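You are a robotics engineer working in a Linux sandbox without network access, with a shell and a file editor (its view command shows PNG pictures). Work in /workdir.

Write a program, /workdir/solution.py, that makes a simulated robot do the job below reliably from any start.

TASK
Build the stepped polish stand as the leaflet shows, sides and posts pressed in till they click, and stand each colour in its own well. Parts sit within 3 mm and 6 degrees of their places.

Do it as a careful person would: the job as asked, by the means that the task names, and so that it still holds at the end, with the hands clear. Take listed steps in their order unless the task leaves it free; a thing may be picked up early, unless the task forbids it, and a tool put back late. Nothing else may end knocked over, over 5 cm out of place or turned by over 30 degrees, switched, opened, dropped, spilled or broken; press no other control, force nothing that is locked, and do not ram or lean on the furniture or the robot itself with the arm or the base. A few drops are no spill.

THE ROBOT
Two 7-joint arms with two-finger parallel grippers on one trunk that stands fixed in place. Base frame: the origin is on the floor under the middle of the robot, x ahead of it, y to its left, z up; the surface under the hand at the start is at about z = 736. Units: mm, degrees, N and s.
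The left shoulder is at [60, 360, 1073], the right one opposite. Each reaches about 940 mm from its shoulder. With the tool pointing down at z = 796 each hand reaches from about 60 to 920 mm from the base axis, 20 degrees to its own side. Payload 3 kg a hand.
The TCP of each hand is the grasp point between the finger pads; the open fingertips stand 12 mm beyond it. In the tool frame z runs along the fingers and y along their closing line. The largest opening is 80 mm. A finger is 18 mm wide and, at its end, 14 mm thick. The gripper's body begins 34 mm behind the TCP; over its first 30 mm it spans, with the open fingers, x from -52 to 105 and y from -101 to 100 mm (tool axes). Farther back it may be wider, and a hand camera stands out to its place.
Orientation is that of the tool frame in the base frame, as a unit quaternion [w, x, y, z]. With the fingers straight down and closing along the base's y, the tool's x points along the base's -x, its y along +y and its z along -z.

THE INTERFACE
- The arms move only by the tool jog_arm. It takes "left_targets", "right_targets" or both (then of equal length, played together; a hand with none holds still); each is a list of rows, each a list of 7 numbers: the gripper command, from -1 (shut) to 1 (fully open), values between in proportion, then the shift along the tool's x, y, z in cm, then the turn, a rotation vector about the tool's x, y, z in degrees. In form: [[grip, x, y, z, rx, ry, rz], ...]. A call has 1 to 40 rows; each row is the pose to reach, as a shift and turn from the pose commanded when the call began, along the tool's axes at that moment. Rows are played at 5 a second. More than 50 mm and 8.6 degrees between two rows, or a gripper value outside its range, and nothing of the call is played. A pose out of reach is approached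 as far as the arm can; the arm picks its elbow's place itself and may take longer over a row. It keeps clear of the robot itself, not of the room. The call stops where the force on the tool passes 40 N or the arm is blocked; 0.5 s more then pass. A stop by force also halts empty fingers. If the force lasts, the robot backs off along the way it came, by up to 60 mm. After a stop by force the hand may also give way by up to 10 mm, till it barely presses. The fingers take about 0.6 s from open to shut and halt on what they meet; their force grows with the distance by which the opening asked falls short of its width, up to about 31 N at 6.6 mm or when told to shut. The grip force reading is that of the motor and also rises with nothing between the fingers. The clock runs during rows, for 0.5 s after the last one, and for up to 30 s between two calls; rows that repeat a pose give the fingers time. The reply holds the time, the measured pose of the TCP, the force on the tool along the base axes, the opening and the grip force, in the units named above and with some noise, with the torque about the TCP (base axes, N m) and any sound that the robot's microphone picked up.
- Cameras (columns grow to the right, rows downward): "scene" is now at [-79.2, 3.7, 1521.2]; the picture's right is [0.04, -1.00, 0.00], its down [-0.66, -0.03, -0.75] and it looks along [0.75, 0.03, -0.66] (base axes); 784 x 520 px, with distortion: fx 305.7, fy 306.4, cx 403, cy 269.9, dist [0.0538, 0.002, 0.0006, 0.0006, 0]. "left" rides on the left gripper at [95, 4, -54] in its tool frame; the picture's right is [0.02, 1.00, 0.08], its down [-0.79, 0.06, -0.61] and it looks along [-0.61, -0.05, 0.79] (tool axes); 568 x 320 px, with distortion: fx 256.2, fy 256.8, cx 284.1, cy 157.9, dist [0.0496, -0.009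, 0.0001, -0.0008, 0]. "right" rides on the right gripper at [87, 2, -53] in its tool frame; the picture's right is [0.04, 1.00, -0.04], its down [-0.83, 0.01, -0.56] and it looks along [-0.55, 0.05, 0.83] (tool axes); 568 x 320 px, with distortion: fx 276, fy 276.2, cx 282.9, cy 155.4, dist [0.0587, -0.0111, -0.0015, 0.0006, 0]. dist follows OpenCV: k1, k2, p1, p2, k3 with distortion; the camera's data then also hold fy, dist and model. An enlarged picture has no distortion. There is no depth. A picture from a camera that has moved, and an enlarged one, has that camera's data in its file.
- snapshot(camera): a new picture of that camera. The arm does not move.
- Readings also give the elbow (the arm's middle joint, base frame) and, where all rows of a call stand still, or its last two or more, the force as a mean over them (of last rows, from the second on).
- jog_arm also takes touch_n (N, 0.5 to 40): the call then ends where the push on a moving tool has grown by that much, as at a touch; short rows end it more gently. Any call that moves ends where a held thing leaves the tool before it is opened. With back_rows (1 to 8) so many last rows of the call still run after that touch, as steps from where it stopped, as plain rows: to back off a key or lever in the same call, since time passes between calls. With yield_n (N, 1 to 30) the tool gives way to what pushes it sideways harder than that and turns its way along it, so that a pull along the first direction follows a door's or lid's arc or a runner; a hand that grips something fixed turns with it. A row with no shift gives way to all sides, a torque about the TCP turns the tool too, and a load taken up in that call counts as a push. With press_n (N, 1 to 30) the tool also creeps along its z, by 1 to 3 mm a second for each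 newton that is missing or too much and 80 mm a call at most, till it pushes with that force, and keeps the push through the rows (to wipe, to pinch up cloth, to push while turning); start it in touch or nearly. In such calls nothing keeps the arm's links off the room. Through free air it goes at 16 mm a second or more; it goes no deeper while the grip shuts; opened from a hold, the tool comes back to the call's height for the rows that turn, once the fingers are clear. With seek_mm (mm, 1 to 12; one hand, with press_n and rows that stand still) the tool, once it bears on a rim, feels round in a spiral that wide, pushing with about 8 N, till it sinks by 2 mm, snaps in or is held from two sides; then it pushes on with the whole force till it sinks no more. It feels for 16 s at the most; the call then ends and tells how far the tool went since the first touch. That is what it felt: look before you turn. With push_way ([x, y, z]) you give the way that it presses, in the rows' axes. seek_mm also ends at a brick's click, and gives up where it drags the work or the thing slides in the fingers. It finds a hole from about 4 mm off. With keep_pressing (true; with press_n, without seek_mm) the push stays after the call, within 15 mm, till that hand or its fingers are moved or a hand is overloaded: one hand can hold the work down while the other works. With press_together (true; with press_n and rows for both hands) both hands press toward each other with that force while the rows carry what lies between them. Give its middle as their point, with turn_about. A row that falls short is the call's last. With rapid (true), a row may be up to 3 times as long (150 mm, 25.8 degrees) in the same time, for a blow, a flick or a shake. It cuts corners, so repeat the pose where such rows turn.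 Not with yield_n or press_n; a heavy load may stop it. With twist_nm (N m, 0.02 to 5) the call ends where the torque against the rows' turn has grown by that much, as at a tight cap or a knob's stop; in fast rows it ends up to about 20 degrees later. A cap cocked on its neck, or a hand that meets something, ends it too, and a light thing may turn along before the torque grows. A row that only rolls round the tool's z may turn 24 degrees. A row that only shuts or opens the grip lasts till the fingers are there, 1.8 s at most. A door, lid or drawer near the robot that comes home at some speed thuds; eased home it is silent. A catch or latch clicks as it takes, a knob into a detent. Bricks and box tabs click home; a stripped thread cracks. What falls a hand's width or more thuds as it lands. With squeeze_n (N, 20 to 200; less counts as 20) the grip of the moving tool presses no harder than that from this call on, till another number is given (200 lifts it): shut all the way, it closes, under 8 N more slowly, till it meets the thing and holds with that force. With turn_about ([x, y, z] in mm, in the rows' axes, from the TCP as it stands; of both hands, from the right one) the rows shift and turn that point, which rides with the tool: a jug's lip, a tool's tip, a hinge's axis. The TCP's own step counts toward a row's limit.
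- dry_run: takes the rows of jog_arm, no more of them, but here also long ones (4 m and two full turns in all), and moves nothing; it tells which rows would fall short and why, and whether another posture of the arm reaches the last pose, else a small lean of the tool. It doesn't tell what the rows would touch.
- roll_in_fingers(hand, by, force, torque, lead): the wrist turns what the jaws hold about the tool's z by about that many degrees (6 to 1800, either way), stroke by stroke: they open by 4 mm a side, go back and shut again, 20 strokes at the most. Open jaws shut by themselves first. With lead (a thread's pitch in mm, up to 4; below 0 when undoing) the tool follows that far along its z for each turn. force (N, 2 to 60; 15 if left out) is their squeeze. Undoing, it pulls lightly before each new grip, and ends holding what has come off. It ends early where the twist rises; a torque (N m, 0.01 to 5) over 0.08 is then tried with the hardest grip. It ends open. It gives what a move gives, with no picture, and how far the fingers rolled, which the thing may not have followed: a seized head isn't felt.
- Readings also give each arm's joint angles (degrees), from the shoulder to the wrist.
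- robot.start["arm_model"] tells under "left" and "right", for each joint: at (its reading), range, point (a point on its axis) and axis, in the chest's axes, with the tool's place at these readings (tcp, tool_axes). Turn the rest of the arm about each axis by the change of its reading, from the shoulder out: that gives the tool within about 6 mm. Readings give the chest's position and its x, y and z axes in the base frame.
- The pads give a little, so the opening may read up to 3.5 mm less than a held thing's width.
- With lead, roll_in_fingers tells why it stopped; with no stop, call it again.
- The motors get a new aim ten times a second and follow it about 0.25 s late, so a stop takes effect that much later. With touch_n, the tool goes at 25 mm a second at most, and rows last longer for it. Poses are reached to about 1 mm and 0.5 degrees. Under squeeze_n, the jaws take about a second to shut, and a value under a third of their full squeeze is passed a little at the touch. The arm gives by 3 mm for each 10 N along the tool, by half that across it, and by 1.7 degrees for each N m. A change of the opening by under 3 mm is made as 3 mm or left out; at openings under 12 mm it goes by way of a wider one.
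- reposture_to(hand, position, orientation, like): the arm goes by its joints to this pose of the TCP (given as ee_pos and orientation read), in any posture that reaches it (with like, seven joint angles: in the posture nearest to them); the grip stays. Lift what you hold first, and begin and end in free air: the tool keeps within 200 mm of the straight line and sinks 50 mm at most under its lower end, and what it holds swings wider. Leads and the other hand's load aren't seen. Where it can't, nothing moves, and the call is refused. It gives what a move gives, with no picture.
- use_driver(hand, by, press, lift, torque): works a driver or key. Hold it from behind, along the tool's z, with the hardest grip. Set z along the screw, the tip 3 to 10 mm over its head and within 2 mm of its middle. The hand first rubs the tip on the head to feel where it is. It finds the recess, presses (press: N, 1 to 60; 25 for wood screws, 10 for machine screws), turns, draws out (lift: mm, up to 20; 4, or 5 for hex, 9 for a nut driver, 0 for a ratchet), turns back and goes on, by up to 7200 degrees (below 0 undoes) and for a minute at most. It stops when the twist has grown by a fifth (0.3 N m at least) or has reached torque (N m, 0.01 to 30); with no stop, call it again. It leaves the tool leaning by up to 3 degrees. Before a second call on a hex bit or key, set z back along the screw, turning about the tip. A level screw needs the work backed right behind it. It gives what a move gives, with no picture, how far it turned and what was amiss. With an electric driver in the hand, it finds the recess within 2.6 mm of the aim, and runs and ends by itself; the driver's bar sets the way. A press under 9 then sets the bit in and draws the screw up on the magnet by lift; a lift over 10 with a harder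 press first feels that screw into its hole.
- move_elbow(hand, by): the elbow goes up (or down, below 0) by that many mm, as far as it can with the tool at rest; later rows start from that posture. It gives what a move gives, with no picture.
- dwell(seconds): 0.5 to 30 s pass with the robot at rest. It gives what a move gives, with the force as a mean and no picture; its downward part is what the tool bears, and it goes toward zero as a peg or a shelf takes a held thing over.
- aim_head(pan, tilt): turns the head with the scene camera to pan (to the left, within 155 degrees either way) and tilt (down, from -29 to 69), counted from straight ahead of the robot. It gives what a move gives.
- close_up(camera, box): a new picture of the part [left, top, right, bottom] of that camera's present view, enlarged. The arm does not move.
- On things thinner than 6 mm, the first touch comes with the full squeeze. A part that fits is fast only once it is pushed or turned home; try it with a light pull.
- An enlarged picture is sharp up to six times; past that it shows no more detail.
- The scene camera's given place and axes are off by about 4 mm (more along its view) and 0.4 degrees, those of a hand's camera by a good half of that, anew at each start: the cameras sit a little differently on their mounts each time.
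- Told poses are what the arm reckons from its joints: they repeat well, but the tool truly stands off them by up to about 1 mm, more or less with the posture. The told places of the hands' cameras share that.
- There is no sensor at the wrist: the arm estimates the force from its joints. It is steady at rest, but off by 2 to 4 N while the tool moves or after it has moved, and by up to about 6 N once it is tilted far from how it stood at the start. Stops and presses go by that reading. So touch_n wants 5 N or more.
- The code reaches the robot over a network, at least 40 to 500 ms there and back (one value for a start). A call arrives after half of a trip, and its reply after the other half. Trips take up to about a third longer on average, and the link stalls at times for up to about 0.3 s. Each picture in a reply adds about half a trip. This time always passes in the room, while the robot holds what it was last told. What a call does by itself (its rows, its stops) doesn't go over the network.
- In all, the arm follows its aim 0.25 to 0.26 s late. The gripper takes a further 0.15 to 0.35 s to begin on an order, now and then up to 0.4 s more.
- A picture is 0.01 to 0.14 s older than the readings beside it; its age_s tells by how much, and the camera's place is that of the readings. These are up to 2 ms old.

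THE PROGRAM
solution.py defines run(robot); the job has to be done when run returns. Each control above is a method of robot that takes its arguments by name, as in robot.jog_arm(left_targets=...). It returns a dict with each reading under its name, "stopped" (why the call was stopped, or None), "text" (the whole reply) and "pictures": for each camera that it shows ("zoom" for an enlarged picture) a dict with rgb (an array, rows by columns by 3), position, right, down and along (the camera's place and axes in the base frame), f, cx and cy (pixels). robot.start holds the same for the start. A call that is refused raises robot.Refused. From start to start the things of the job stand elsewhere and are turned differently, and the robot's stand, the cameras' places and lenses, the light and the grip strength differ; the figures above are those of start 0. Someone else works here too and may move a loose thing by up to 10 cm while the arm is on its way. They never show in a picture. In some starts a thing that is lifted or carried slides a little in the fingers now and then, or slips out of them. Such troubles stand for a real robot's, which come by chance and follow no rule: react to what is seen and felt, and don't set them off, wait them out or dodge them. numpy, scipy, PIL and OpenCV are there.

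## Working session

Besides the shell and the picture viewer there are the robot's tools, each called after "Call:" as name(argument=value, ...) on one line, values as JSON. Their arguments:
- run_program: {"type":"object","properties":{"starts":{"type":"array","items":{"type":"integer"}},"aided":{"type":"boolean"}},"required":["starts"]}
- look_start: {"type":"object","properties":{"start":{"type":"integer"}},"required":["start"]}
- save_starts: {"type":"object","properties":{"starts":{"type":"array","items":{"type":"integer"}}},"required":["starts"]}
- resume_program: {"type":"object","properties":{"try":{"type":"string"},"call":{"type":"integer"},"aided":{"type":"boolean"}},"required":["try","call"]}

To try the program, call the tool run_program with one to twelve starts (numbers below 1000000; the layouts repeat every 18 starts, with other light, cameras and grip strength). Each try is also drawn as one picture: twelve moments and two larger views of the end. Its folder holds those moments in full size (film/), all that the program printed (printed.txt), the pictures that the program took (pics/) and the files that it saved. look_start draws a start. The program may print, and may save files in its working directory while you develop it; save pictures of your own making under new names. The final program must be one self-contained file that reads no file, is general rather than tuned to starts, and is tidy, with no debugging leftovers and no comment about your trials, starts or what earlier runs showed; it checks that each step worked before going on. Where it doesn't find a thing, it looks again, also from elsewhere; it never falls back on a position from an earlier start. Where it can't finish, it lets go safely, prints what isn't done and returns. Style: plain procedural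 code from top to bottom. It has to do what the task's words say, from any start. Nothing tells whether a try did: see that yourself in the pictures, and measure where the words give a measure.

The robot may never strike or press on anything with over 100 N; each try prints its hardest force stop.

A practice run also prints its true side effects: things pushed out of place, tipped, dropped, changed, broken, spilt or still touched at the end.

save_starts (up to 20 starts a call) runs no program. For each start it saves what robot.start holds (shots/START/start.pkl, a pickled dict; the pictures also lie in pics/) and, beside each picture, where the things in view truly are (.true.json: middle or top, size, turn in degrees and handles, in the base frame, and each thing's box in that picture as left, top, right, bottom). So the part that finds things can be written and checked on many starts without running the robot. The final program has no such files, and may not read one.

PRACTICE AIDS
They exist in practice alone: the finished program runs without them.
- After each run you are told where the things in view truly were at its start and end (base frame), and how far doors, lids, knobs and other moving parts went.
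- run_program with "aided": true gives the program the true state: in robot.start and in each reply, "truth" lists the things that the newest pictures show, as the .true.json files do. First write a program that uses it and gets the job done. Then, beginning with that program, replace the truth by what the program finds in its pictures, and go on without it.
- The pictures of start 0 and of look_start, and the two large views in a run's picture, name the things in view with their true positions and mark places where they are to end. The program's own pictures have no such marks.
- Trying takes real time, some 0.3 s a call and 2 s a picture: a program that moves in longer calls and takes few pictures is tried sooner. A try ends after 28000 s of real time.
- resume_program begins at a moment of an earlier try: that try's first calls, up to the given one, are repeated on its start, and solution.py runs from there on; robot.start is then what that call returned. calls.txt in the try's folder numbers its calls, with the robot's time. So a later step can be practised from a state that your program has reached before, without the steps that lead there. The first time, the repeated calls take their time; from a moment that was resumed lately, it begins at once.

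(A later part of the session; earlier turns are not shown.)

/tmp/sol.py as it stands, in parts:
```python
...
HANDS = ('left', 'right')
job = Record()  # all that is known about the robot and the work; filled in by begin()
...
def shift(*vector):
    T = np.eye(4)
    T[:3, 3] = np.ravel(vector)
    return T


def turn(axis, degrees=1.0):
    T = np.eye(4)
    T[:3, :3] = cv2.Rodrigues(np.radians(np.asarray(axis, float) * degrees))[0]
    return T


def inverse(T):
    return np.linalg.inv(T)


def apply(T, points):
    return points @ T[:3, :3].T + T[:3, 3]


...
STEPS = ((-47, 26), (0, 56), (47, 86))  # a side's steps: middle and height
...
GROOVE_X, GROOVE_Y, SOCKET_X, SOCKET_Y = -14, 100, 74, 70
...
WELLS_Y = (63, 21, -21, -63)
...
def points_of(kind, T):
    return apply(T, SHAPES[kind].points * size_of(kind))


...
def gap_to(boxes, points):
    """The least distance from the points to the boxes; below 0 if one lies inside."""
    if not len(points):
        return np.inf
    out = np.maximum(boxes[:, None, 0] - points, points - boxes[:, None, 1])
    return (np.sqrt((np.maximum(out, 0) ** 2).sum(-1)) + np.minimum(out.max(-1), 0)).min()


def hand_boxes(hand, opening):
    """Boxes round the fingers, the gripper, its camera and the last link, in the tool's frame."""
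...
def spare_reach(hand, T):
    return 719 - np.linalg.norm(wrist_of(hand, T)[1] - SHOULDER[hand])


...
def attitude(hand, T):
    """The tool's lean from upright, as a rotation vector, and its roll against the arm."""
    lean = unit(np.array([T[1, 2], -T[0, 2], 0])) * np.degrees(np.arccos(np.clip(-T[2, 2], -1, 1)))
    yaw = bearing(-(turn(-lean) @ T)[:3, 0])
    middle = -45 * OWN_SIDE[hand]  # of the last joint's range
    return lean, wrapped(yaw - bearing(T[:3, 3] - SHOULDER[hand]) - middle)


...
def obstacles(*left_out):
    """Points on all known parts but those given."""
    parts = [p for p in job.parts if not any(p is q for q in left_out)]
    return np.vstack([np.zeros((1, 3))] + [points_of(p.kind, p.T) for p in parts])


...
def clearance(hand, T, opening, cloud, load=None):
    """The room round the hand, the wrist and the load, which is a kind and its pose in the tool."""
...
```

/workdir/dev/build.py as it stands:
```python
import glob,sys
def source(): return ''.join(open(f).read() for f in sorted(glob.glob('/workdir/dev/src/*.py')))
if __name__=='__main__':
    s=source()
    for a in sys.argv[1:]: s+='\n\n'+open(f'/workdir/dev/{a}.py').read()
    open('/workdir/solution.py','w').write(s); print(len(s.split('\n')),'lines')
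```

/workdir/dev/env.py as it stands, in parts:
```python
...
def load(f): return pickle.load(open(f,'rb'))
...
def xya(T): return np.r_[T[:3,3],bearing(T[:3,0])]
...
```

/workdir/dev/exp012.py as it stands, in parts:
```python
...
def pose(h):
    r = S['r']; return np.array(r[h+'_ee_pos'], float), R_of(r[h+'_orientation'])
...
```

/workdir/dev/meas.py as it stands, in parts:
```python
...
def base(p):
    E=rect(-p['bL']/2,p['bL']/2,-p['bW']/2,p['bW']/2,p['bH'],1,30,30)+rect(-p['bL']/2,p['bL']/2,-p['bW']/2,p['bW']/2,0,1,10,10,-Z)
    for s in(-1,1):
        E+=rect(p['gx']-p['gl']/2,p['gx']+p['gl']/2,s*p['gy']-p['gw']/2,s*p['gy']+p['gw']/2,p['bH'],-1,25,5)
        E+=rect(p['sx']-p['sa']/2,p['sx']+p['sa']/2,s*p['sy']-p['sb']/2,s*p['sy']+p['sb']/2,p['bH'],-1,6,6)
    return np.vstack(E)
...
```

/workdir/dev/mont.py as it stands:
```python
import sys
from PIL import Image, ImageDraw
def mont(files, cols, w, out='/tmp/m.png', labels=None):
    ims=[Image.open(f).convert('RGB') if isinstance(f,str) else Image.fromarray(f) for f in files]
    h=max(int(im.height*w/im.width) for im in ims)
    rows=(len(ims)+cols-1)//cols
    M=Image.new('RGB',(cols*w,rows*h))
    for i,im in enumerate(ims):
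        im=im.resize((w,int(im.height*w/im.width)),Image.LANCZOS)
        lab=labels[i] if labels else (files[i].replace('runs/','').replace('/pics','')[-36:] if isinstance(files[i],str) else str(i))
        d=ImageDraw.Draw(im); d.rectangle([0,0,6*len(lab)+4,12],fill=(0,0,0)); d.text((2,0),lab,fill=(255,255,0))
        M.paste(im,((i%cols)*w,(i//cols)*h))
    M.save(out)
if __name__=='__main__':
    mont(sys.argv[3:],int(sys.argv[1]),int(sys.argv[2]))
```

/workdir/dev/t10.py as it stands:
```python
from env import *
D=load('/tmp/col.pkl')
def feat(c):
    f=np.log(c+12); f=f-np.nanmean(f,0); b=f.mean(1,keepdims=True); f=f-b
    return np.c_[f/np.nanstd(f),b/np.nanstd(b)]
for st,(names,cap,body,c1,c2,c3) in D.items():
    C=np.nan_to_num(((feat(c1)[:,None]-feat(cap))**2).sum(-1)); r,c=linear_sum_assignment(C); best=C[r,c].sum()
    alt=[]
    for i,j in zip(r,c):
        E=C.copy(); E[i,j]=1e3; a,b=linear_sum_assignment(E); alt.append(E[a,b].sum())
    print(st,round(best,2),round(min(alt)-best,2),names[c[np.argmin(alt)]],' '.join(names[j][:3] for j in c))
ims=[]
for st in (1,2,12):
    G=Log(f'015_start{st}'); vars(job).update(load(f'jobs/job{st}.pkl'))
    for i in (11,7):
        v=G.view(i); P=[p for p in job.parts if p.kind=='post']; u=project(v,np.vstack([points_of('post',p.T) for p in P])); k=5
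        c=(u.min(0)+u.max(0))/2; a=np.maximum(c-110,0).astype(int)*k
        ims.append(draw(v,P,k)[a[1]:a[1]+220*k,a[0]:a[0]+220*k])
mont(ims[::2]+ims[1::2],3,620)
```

View /tmp/m.png

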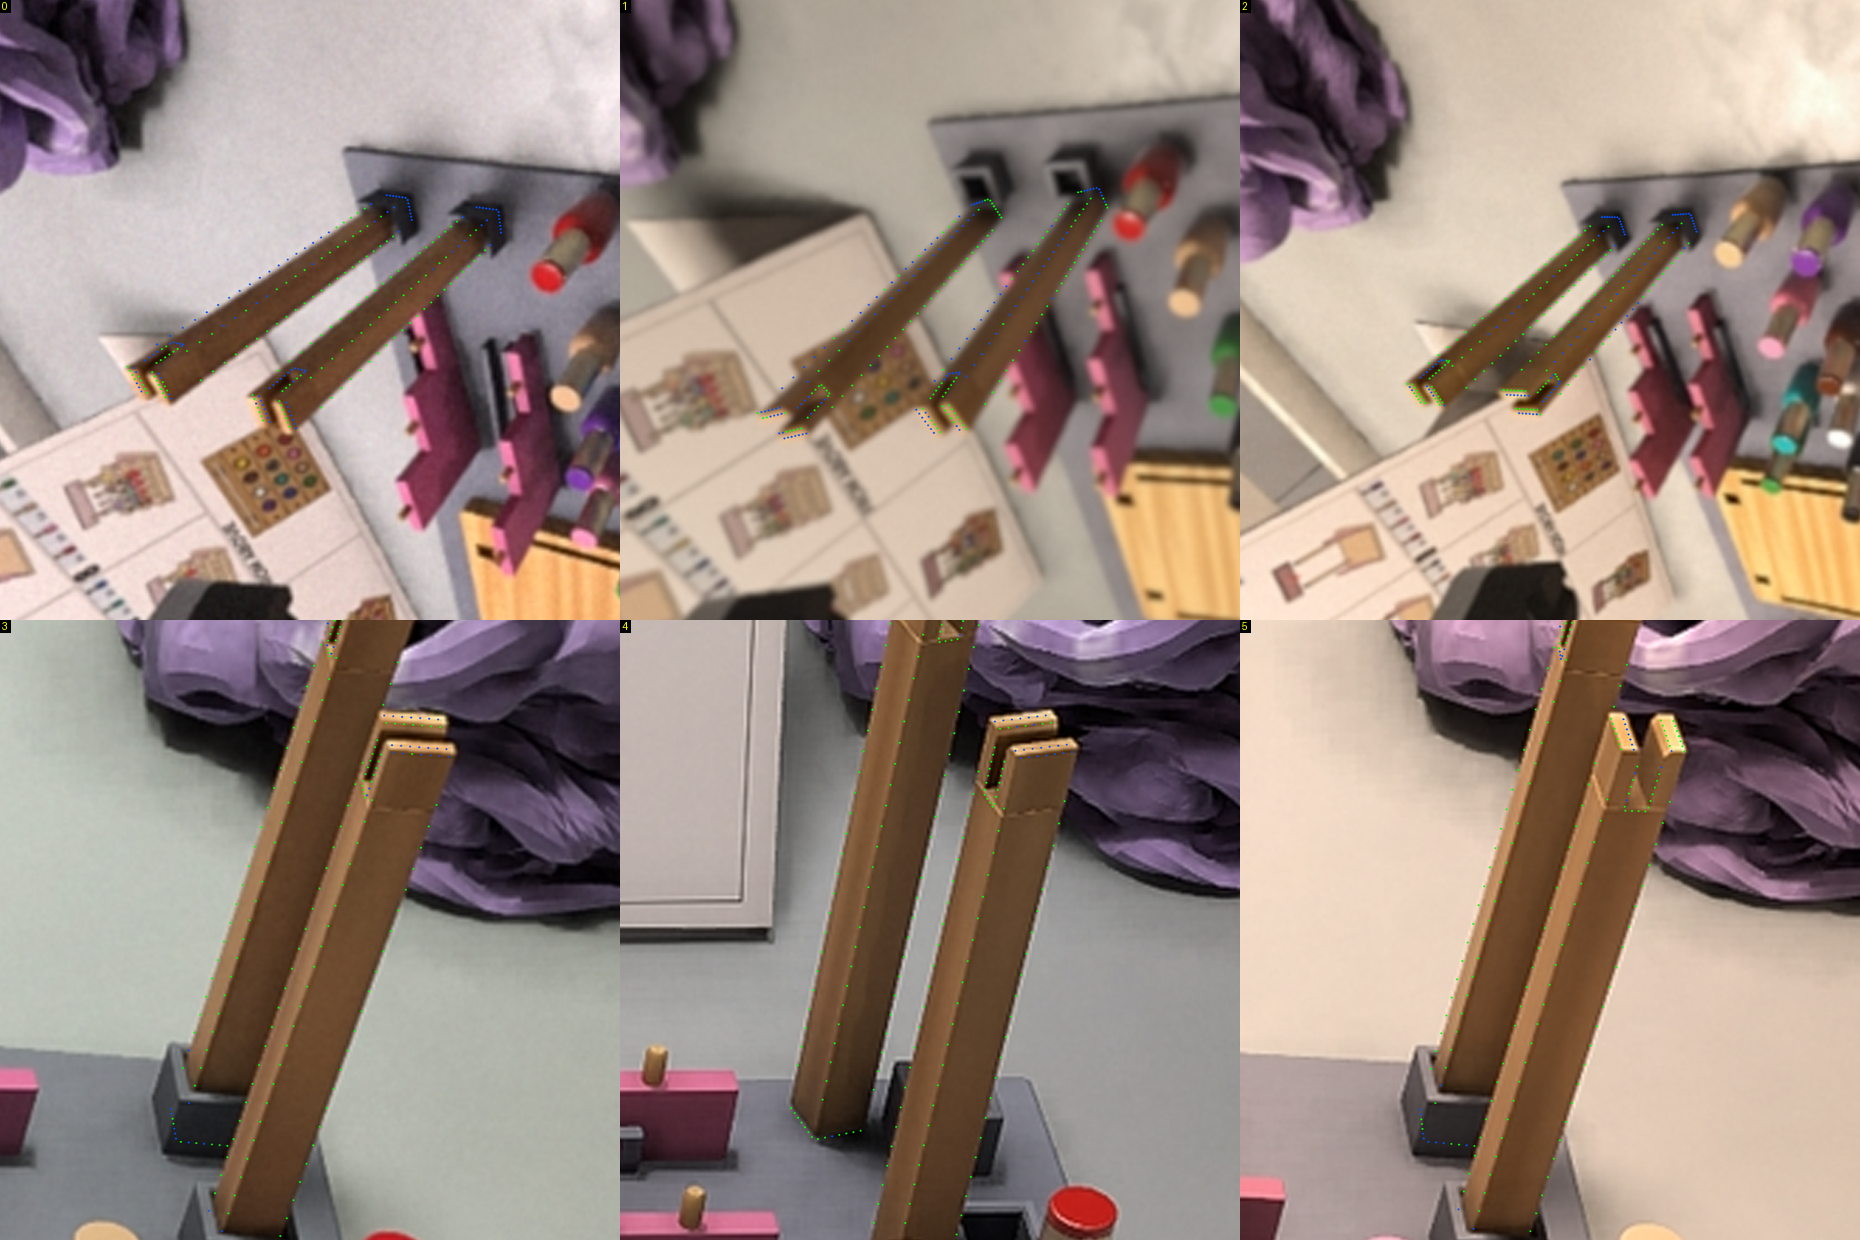

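```bash
cd /workdir/dev
cat > src/e_plan.py <<'E'


# ---------------------------------------------------------------- planning a transfer

WIDTH = {'side': 9, 'post': 16, 'sign': 5, 'ledge': 44, 'bottle': 17.5}  # between the fingers
DEPTH = {'side': 12, 'post': 12, 'sign': 18, 'ledge': 12, 'bottle': 10}  # from rim to seat
SYMMETRY = {'side': 1, 'post': 2, 'sign': 1, 'ledge': 2, 'bottle': 24}
LIFT = 26  # takes a part out of its holder


def grasps(kind):
    """Poses of the tool in a part's frame, each with how poor a hold it gives."""
    s, found = job.scale, []
    for tilt in range(-60, 61, 10):
        tips = 12 * np.cos(np.radians(tilt)) + 9 * abs(np.sin(np.radians(tilt)))
        yaws, places = {
            'side': ((0, 180), [((0, 0, 47 * s), 0), ((0, 0, 53 * s), 0.7), ((47 * s, 0, 78 * s), 0),
                                ((-47 * s, 0, tips + 14), 1.5)]),
            'post': ((0, 90), [((0, 0, z * s), 0) for z in (158, 130, 100)]),
            'sign': ((90, 270), [((0, y * s, 45 * s), abs(y) / 60) for y in range(-90, 91, 30)]),
            'ledge': ((90,), [((0, y * s, tips + 1.5), abs(y) / 70) for y in range(-105, 106, 15)]),
            'bottle': ((0,), [((0, 0, 65 * s), 0)])}[kind]
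        for yaw, (point, cost) in itertools.product(yaws, places):
            found.append((shift(point) @ turn(Z, yaw) @ turn(Y, 180 + tilt), cost + (tilt / 45) ** 2))
    return found


def strain(hand, T):
    """How near the arm is to the ends of its range at that pose; inf if beyond them."""
    spare, roll = spare_reach(hand, T), abs(attitude(hand, T)[1])
    if spare < 4 or roll > 150:
        return np.inf
    return 3 * np.exp(-spare / 20) + (max(0, roll - 100) / 35) ** 2


def holds_at(kind, T, cloud, opening, to_press=False):
    """For each hand and grasp, the best two ways to hold a part there, as cost and part's pose."""
    table, own = {}, points_of(kind, np.eye(4))
    for hand, (index, (grasp, cost)) in itertools.product(HANDS, enumerate(grasps(kind))):
        if to_press and grasp[0, 3] != 0:
            continue
        if gap_to(hand_boxes(hand, opening)[6:], apply(inverse(grasp), own)) < 2.5:
            continue
        ways = []
        for k in range(SYMMETRY[kind]):
            variant = T @ turn(Z, 360 * k / SYMMETRY[kind])
            effort = strain(hand, variant @ grasp)
            if effort < np.inf:
                room = clearance(hand, variant @ grasp, opening, cloud)
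                if room > 1:
                    ways.append((cost / 2 + effort + 5 / room, variant))
        if ways:
            table[hand, index] = sorted(ways, key=lambda way: way[0])[:2]
    return table


def pairings(taking, leaving):
    """The holds that suit both ends of a transfer, the easiest first."""
    pairs = [(a[0] + b[0], *key, a[1], b[1]) for key in taking if key in leaving
             for a in taking[key] for b in leaving[key]]
    return sorted(pairs, key=lambda pair: pair[0])
E
cat > t11.py <<'E'
from env import *
def slots():
    S=[('side',(GROOVE_X,y*GROOVE_Y,8)) for y in (1,-1)]+[('post',(74,y*70,8)) for y in (1,-1)]+[('sign',(74,0,174))]
    S+=[('ledge',(x-14,0,z+8)) for x,z in STEPS]+[('bottle',(x-14,y,z+12)) for x,z in STEPS[::-1] for y in WELLS_Y]
    return S
if __name__=='__main__':
  for st in sys.argv[1:]:
    vars(job).update(load(f'jobs/job{st}.pkl')); job.floor=job.base.T[2,3]-3; print('==',st,xya(job.base.T),end=' ')
    for kind,p in slots():
        T=job.base.T@shift(np.array(p)*job.scale)
        loose=[q for q in job.parts if q.kind==kind and not q.placed]; res=[]
        for part in loose[:1] if kind=='bottle' else loose:
            c=obstacles(part); a=holds_at(kind,part.T,c,WIDTH[kind]*job.scale+11); b=holds_at(kind,T,c,WIDTH[kind]*job.scale+6,kind=='side')
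            P=pairings(a,b); res.append((P[0][0] if P else 99,part,P,a,b))
        c,part,P,a,b=min(res,key=lambda r:r[0])
        if P:
            g=grasps(kind)[P[0][2]][0]
            print(f"{kind[:2]}:{P[0][1][0]}{c:.1f}"+('' if kind=='bottle' else f"/{np.degrees(np.arccos(-g[2,2])):.0f}/{g[1,3] if kind in('sign','ledge') else g[2,3]:.0f}"),end=' ')
        else: print(f"{kind[:2]}:NONE(take {''.join(sorted({k[0][0] for k in a}))} put {''.join(sorted({k[0][0] for k in b}))})",end=' ')
        part.T=T; part.placed=True
    print()
E
(python3 t11.py 0 1 2 3 5 7 9 > /tmp/a.txt &  python3 t11.py 10 11 12 13 14 15 16 17; wait; cat /tmp/a.txt)
```

```text
== 10 [751.99 177.69 747.62  13.34] si:NONE(take l put l) si:NONE(take  put lr) po:NONE(take r put l) po:r4.9/50/156 si:l0.9/20/0 le:l1.4/0/0 le:NONE(take l put ) le:NONE(take l put l) bo:l2.3 bo:l5.2 bo:l2.8 bo:r2.9 bo:l1.4 bo:r2.7 bo:l1.7 bo:l1.3 bo:l1.1 bo:l2.2 bo:r1.7 bo:r1.7 
== 11 [748.93 189.27 744.    13.58] si:NONE(take l put l) si:NONE(take  put lr) po:NONE(take r put l) po:NONE(take r put lr) si:l0.9/20/0 le:l1.4/0/0 le:NONE(take l put ) le:NONE(take l put l) bo:l3.1 bo:l3.2 bo:l4.3 bo:l1.8 bo:l0.9 bo:r2.9 bo:l2.6 bo:r2.0 bo:l1.1 bo:l2.2 bo:r1.8 bo:r1.2 
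== 12 [736.26 -75.14 754.45  -8.01] si:r3.7/10/50 si:r5.2/0/50 po:r1.3/20/148 po:r0.6/10/148 si:NONE(take l put r) le:l1.7/0/0 le:NONE(take lr put ) le:NONE(take l put lr) bo:r1.2 bo:r3.8 bo:r3.4 bo:r2.7 bo:r0.7 bo:r2.5 bo:r2.0 bo:r1.3 bo:r0.7 bo:r2.6 bo:r2.1 bo:r1.1 
== 13 [ 729.81 -114.14  748.56  -10.18] si:r3.7/0/51 si:NONE(take r put r) po:r0.8/20/152 po:r0.5/10/152 si:NONE(take  put r) le:l2.2/10/14 le:NONE(take lr put ) le:NONE(take l put lr) bo:r0.8 bo:r3.6 bo:r3.0 bo:r3.8 bo:r0.8 bo:r2.6 bo:r1.8 bo:r1.2 bo:r1.0 bo:r2.4 bo:r1.8 bo:r1.2 
== 14 [709.59 181.94 745.02  14.  ] si:NONE(take l put lr) si:NONE(take  put lr) po:NONE(take r put l) po:NONE(take r put lr) si:l0.7/10/0 le:l1.4/0/0 le:NONE(take l put ) le:NONE(take l put l) bo:r3.5 bo:NONE(take lr put lr) bo:l3.3 bo:l3.1 bo:l1.1 bo:r3.1 bo:l2.3 bo:r1.5 bo:l0.7 bo:l2.4 bo:r1.9 bo:r1.2 
== 15 [749.19  70.09 738.19   4.53] si:NONE(take r put lr) si:NONE(take  put lr) po:r4.2/60/154 po:r1.3/30/154 si:l1.9/20/0 le:l1.5/0/0 le:NONE(take l put ) le:NONE(take l put lr) bo:l1.8 bo:r2.8 bo:l3.6 bo:r3.8 bo:l1.2 bo:r2.8 bo:r2.1 bo:r1.2 bo:l0.8 bo:l2.3 bo:r1.7 bo:r1.1 
== 16 [754.54   1.78 746.77  -2.08] si:r3.9/20/46 si:NONE(take r put lr) po:r2.2/40/156 po:r0.9/20/156 si:NONE(take  put lr) le:l1.5/0/0 le:NONE(take  put ) le:NONE(take l put lr) bo:r1.5 bo:l2.3 bo:r2.7 bo:r2.6 bo:r1.1 bo:r2.4 bo:r1.7 bo:r1.1 bo:r0.8 bo:r2.4 bo:r1.7 bo:r1.1 
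== 17 [717.39 136.93 746.59   9.57] si:NONE(take lr put lr) si:NONE(take  put lr) po:NONE(take  put l) po:r1.5/40/155 si:l0.6/10/0 le:l1.4/0/0 le:NONE(take l put ) le:NONE(take l put lr) bo:l1.2 bo:l3.4 bo:l3.4 bo:r2.4 bo:r2.2 bo:r2.4 bo:r1.8 bo:r1.4 bo:l0.9 bo:r2.4 bo:l1.7 bo:r1.1 
== 0 [750.75  35.5  742.31   2.43] si:NONE(take r put lr) si:NONE(take  put lr) po:r2.6/50/147 po:r1.1/30/147 si:l2.7/30/0 le:l1.5/0/0 le:NONE(take l put ) le:NONE(take l put lr) bo:l0.9 bo:l3.0 bo:r2.6 bo:r3.4 bo:r1.1 bo:r2.8 bo:r2.2 bo:r1.3 bo:r0.8 bo:r2.5 bo:r2.1 bo:r1.3 
== 1 [ 721.55 -134.36  752.56  -12.46] si:r2.8/10/46 si:r3.3/0/51 po:r0.7/20/153 po:r0.5/10/153 si:NONE(take  put r) le:l1.9/10/0 le:NONE(take lr put ) le:NONE(take l put lr) bo:r1.2 bo:r2.4 bo:r2.7 bo:r2.5 bo:r1.0 bo:r2.8 bo:r1.8 bo:r1.3 bo:r0.7 bo:r2.4 bo:r1.8 bo:r1.1 
== 2 [727.4   53.01 751.74   2.76] si:r5.9/10/50 si:r5.5/0/50 po:r2.0/40/150 po:r1.9/30/150 si:l1.3/20/0 le:l1.5/0/0 le:NONE(take l put ) le:NONE(take l put lr) bo:r2.3 bo:r2.8 bo:r3.4 bo:l3.0 bo:l0.9 bo:r2.4 bo:l2.2 bo:r1.1 bo:r0.7 bo:r2.4 bo:r1.9 bo:r1.1 
== 3 [734.82  47.28 752.63   3.33] si:NONE(take lr put lr) si:NONE(take  put lr) po:r2.4/40/158 po:r1.0/30/158 si:l1.9/20/0 le:l1.4/0/0 le:NONE(take l put ) le:NONE(take l put lr) bo:l1.0 bo:r3.2 bo:r3.5 bo:r2.3 bo:r1.1 bo:r2.4 bo:r1.9 bo:r1.1 bo:r0.8 bo:r2.3 bo:r1.6 bo:r1.1 
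== 5 [734.69  57.12 748.44   2.4 ] si:r6.9/20/52 si:NONE(take  put lr) po:r2.7/40/154 po:r1.0/30/154 si:l1.7/20/0 le:l1.4/0/0 le:NONE(take l put ) le:NONE(take l put lr) bo:r1.6 bo:r2.6 bo:r2.6 bo:l2.1 bo:r1.0 bo:l2.4 bo:r1.7 bo:r1.2 bo:r0.8 bo:r2.9 bo:r1.7 bo:r1.1 
== 7 [710.32 171.1  749.83  12.39] si:NONE(take lr put lr) si:NONE(take l put lr) po:l4.2/50/152 po:r1.9/40/152 si:l0.5/10/0 le:l1.4/0/0 le:NONE(take l put ) le:NONE(take l put lr) bo:l1.1 bo:r3.3 bo:r2.8 bo:l2.7 bo:l0.7 bo:l2.3 bo:r2.0 bo:r1.3 bo:r1.0 bo:r2.6 bo:l2.2 bo:r1.2 
== 9 [730.42 -81.97 755.01  -6.94] si:r4.3/10/51 si:NONE(take r put lr) po:r1.0/20/151 po:r0.6/10/151 si:NONE(take  put lr) le:l1.7/0/0 le:NONE(take l put ) le:NONE(take lr put lr) bo:r1.0 bo:r3.7 bo:r3.6 bo:r3.0 bo:r1.0 bo:r2.7 bo:r1.8 bo:r1.2 bo:r0.8 bo:r2.5 bo:r1.8 bo:r1.2 
```

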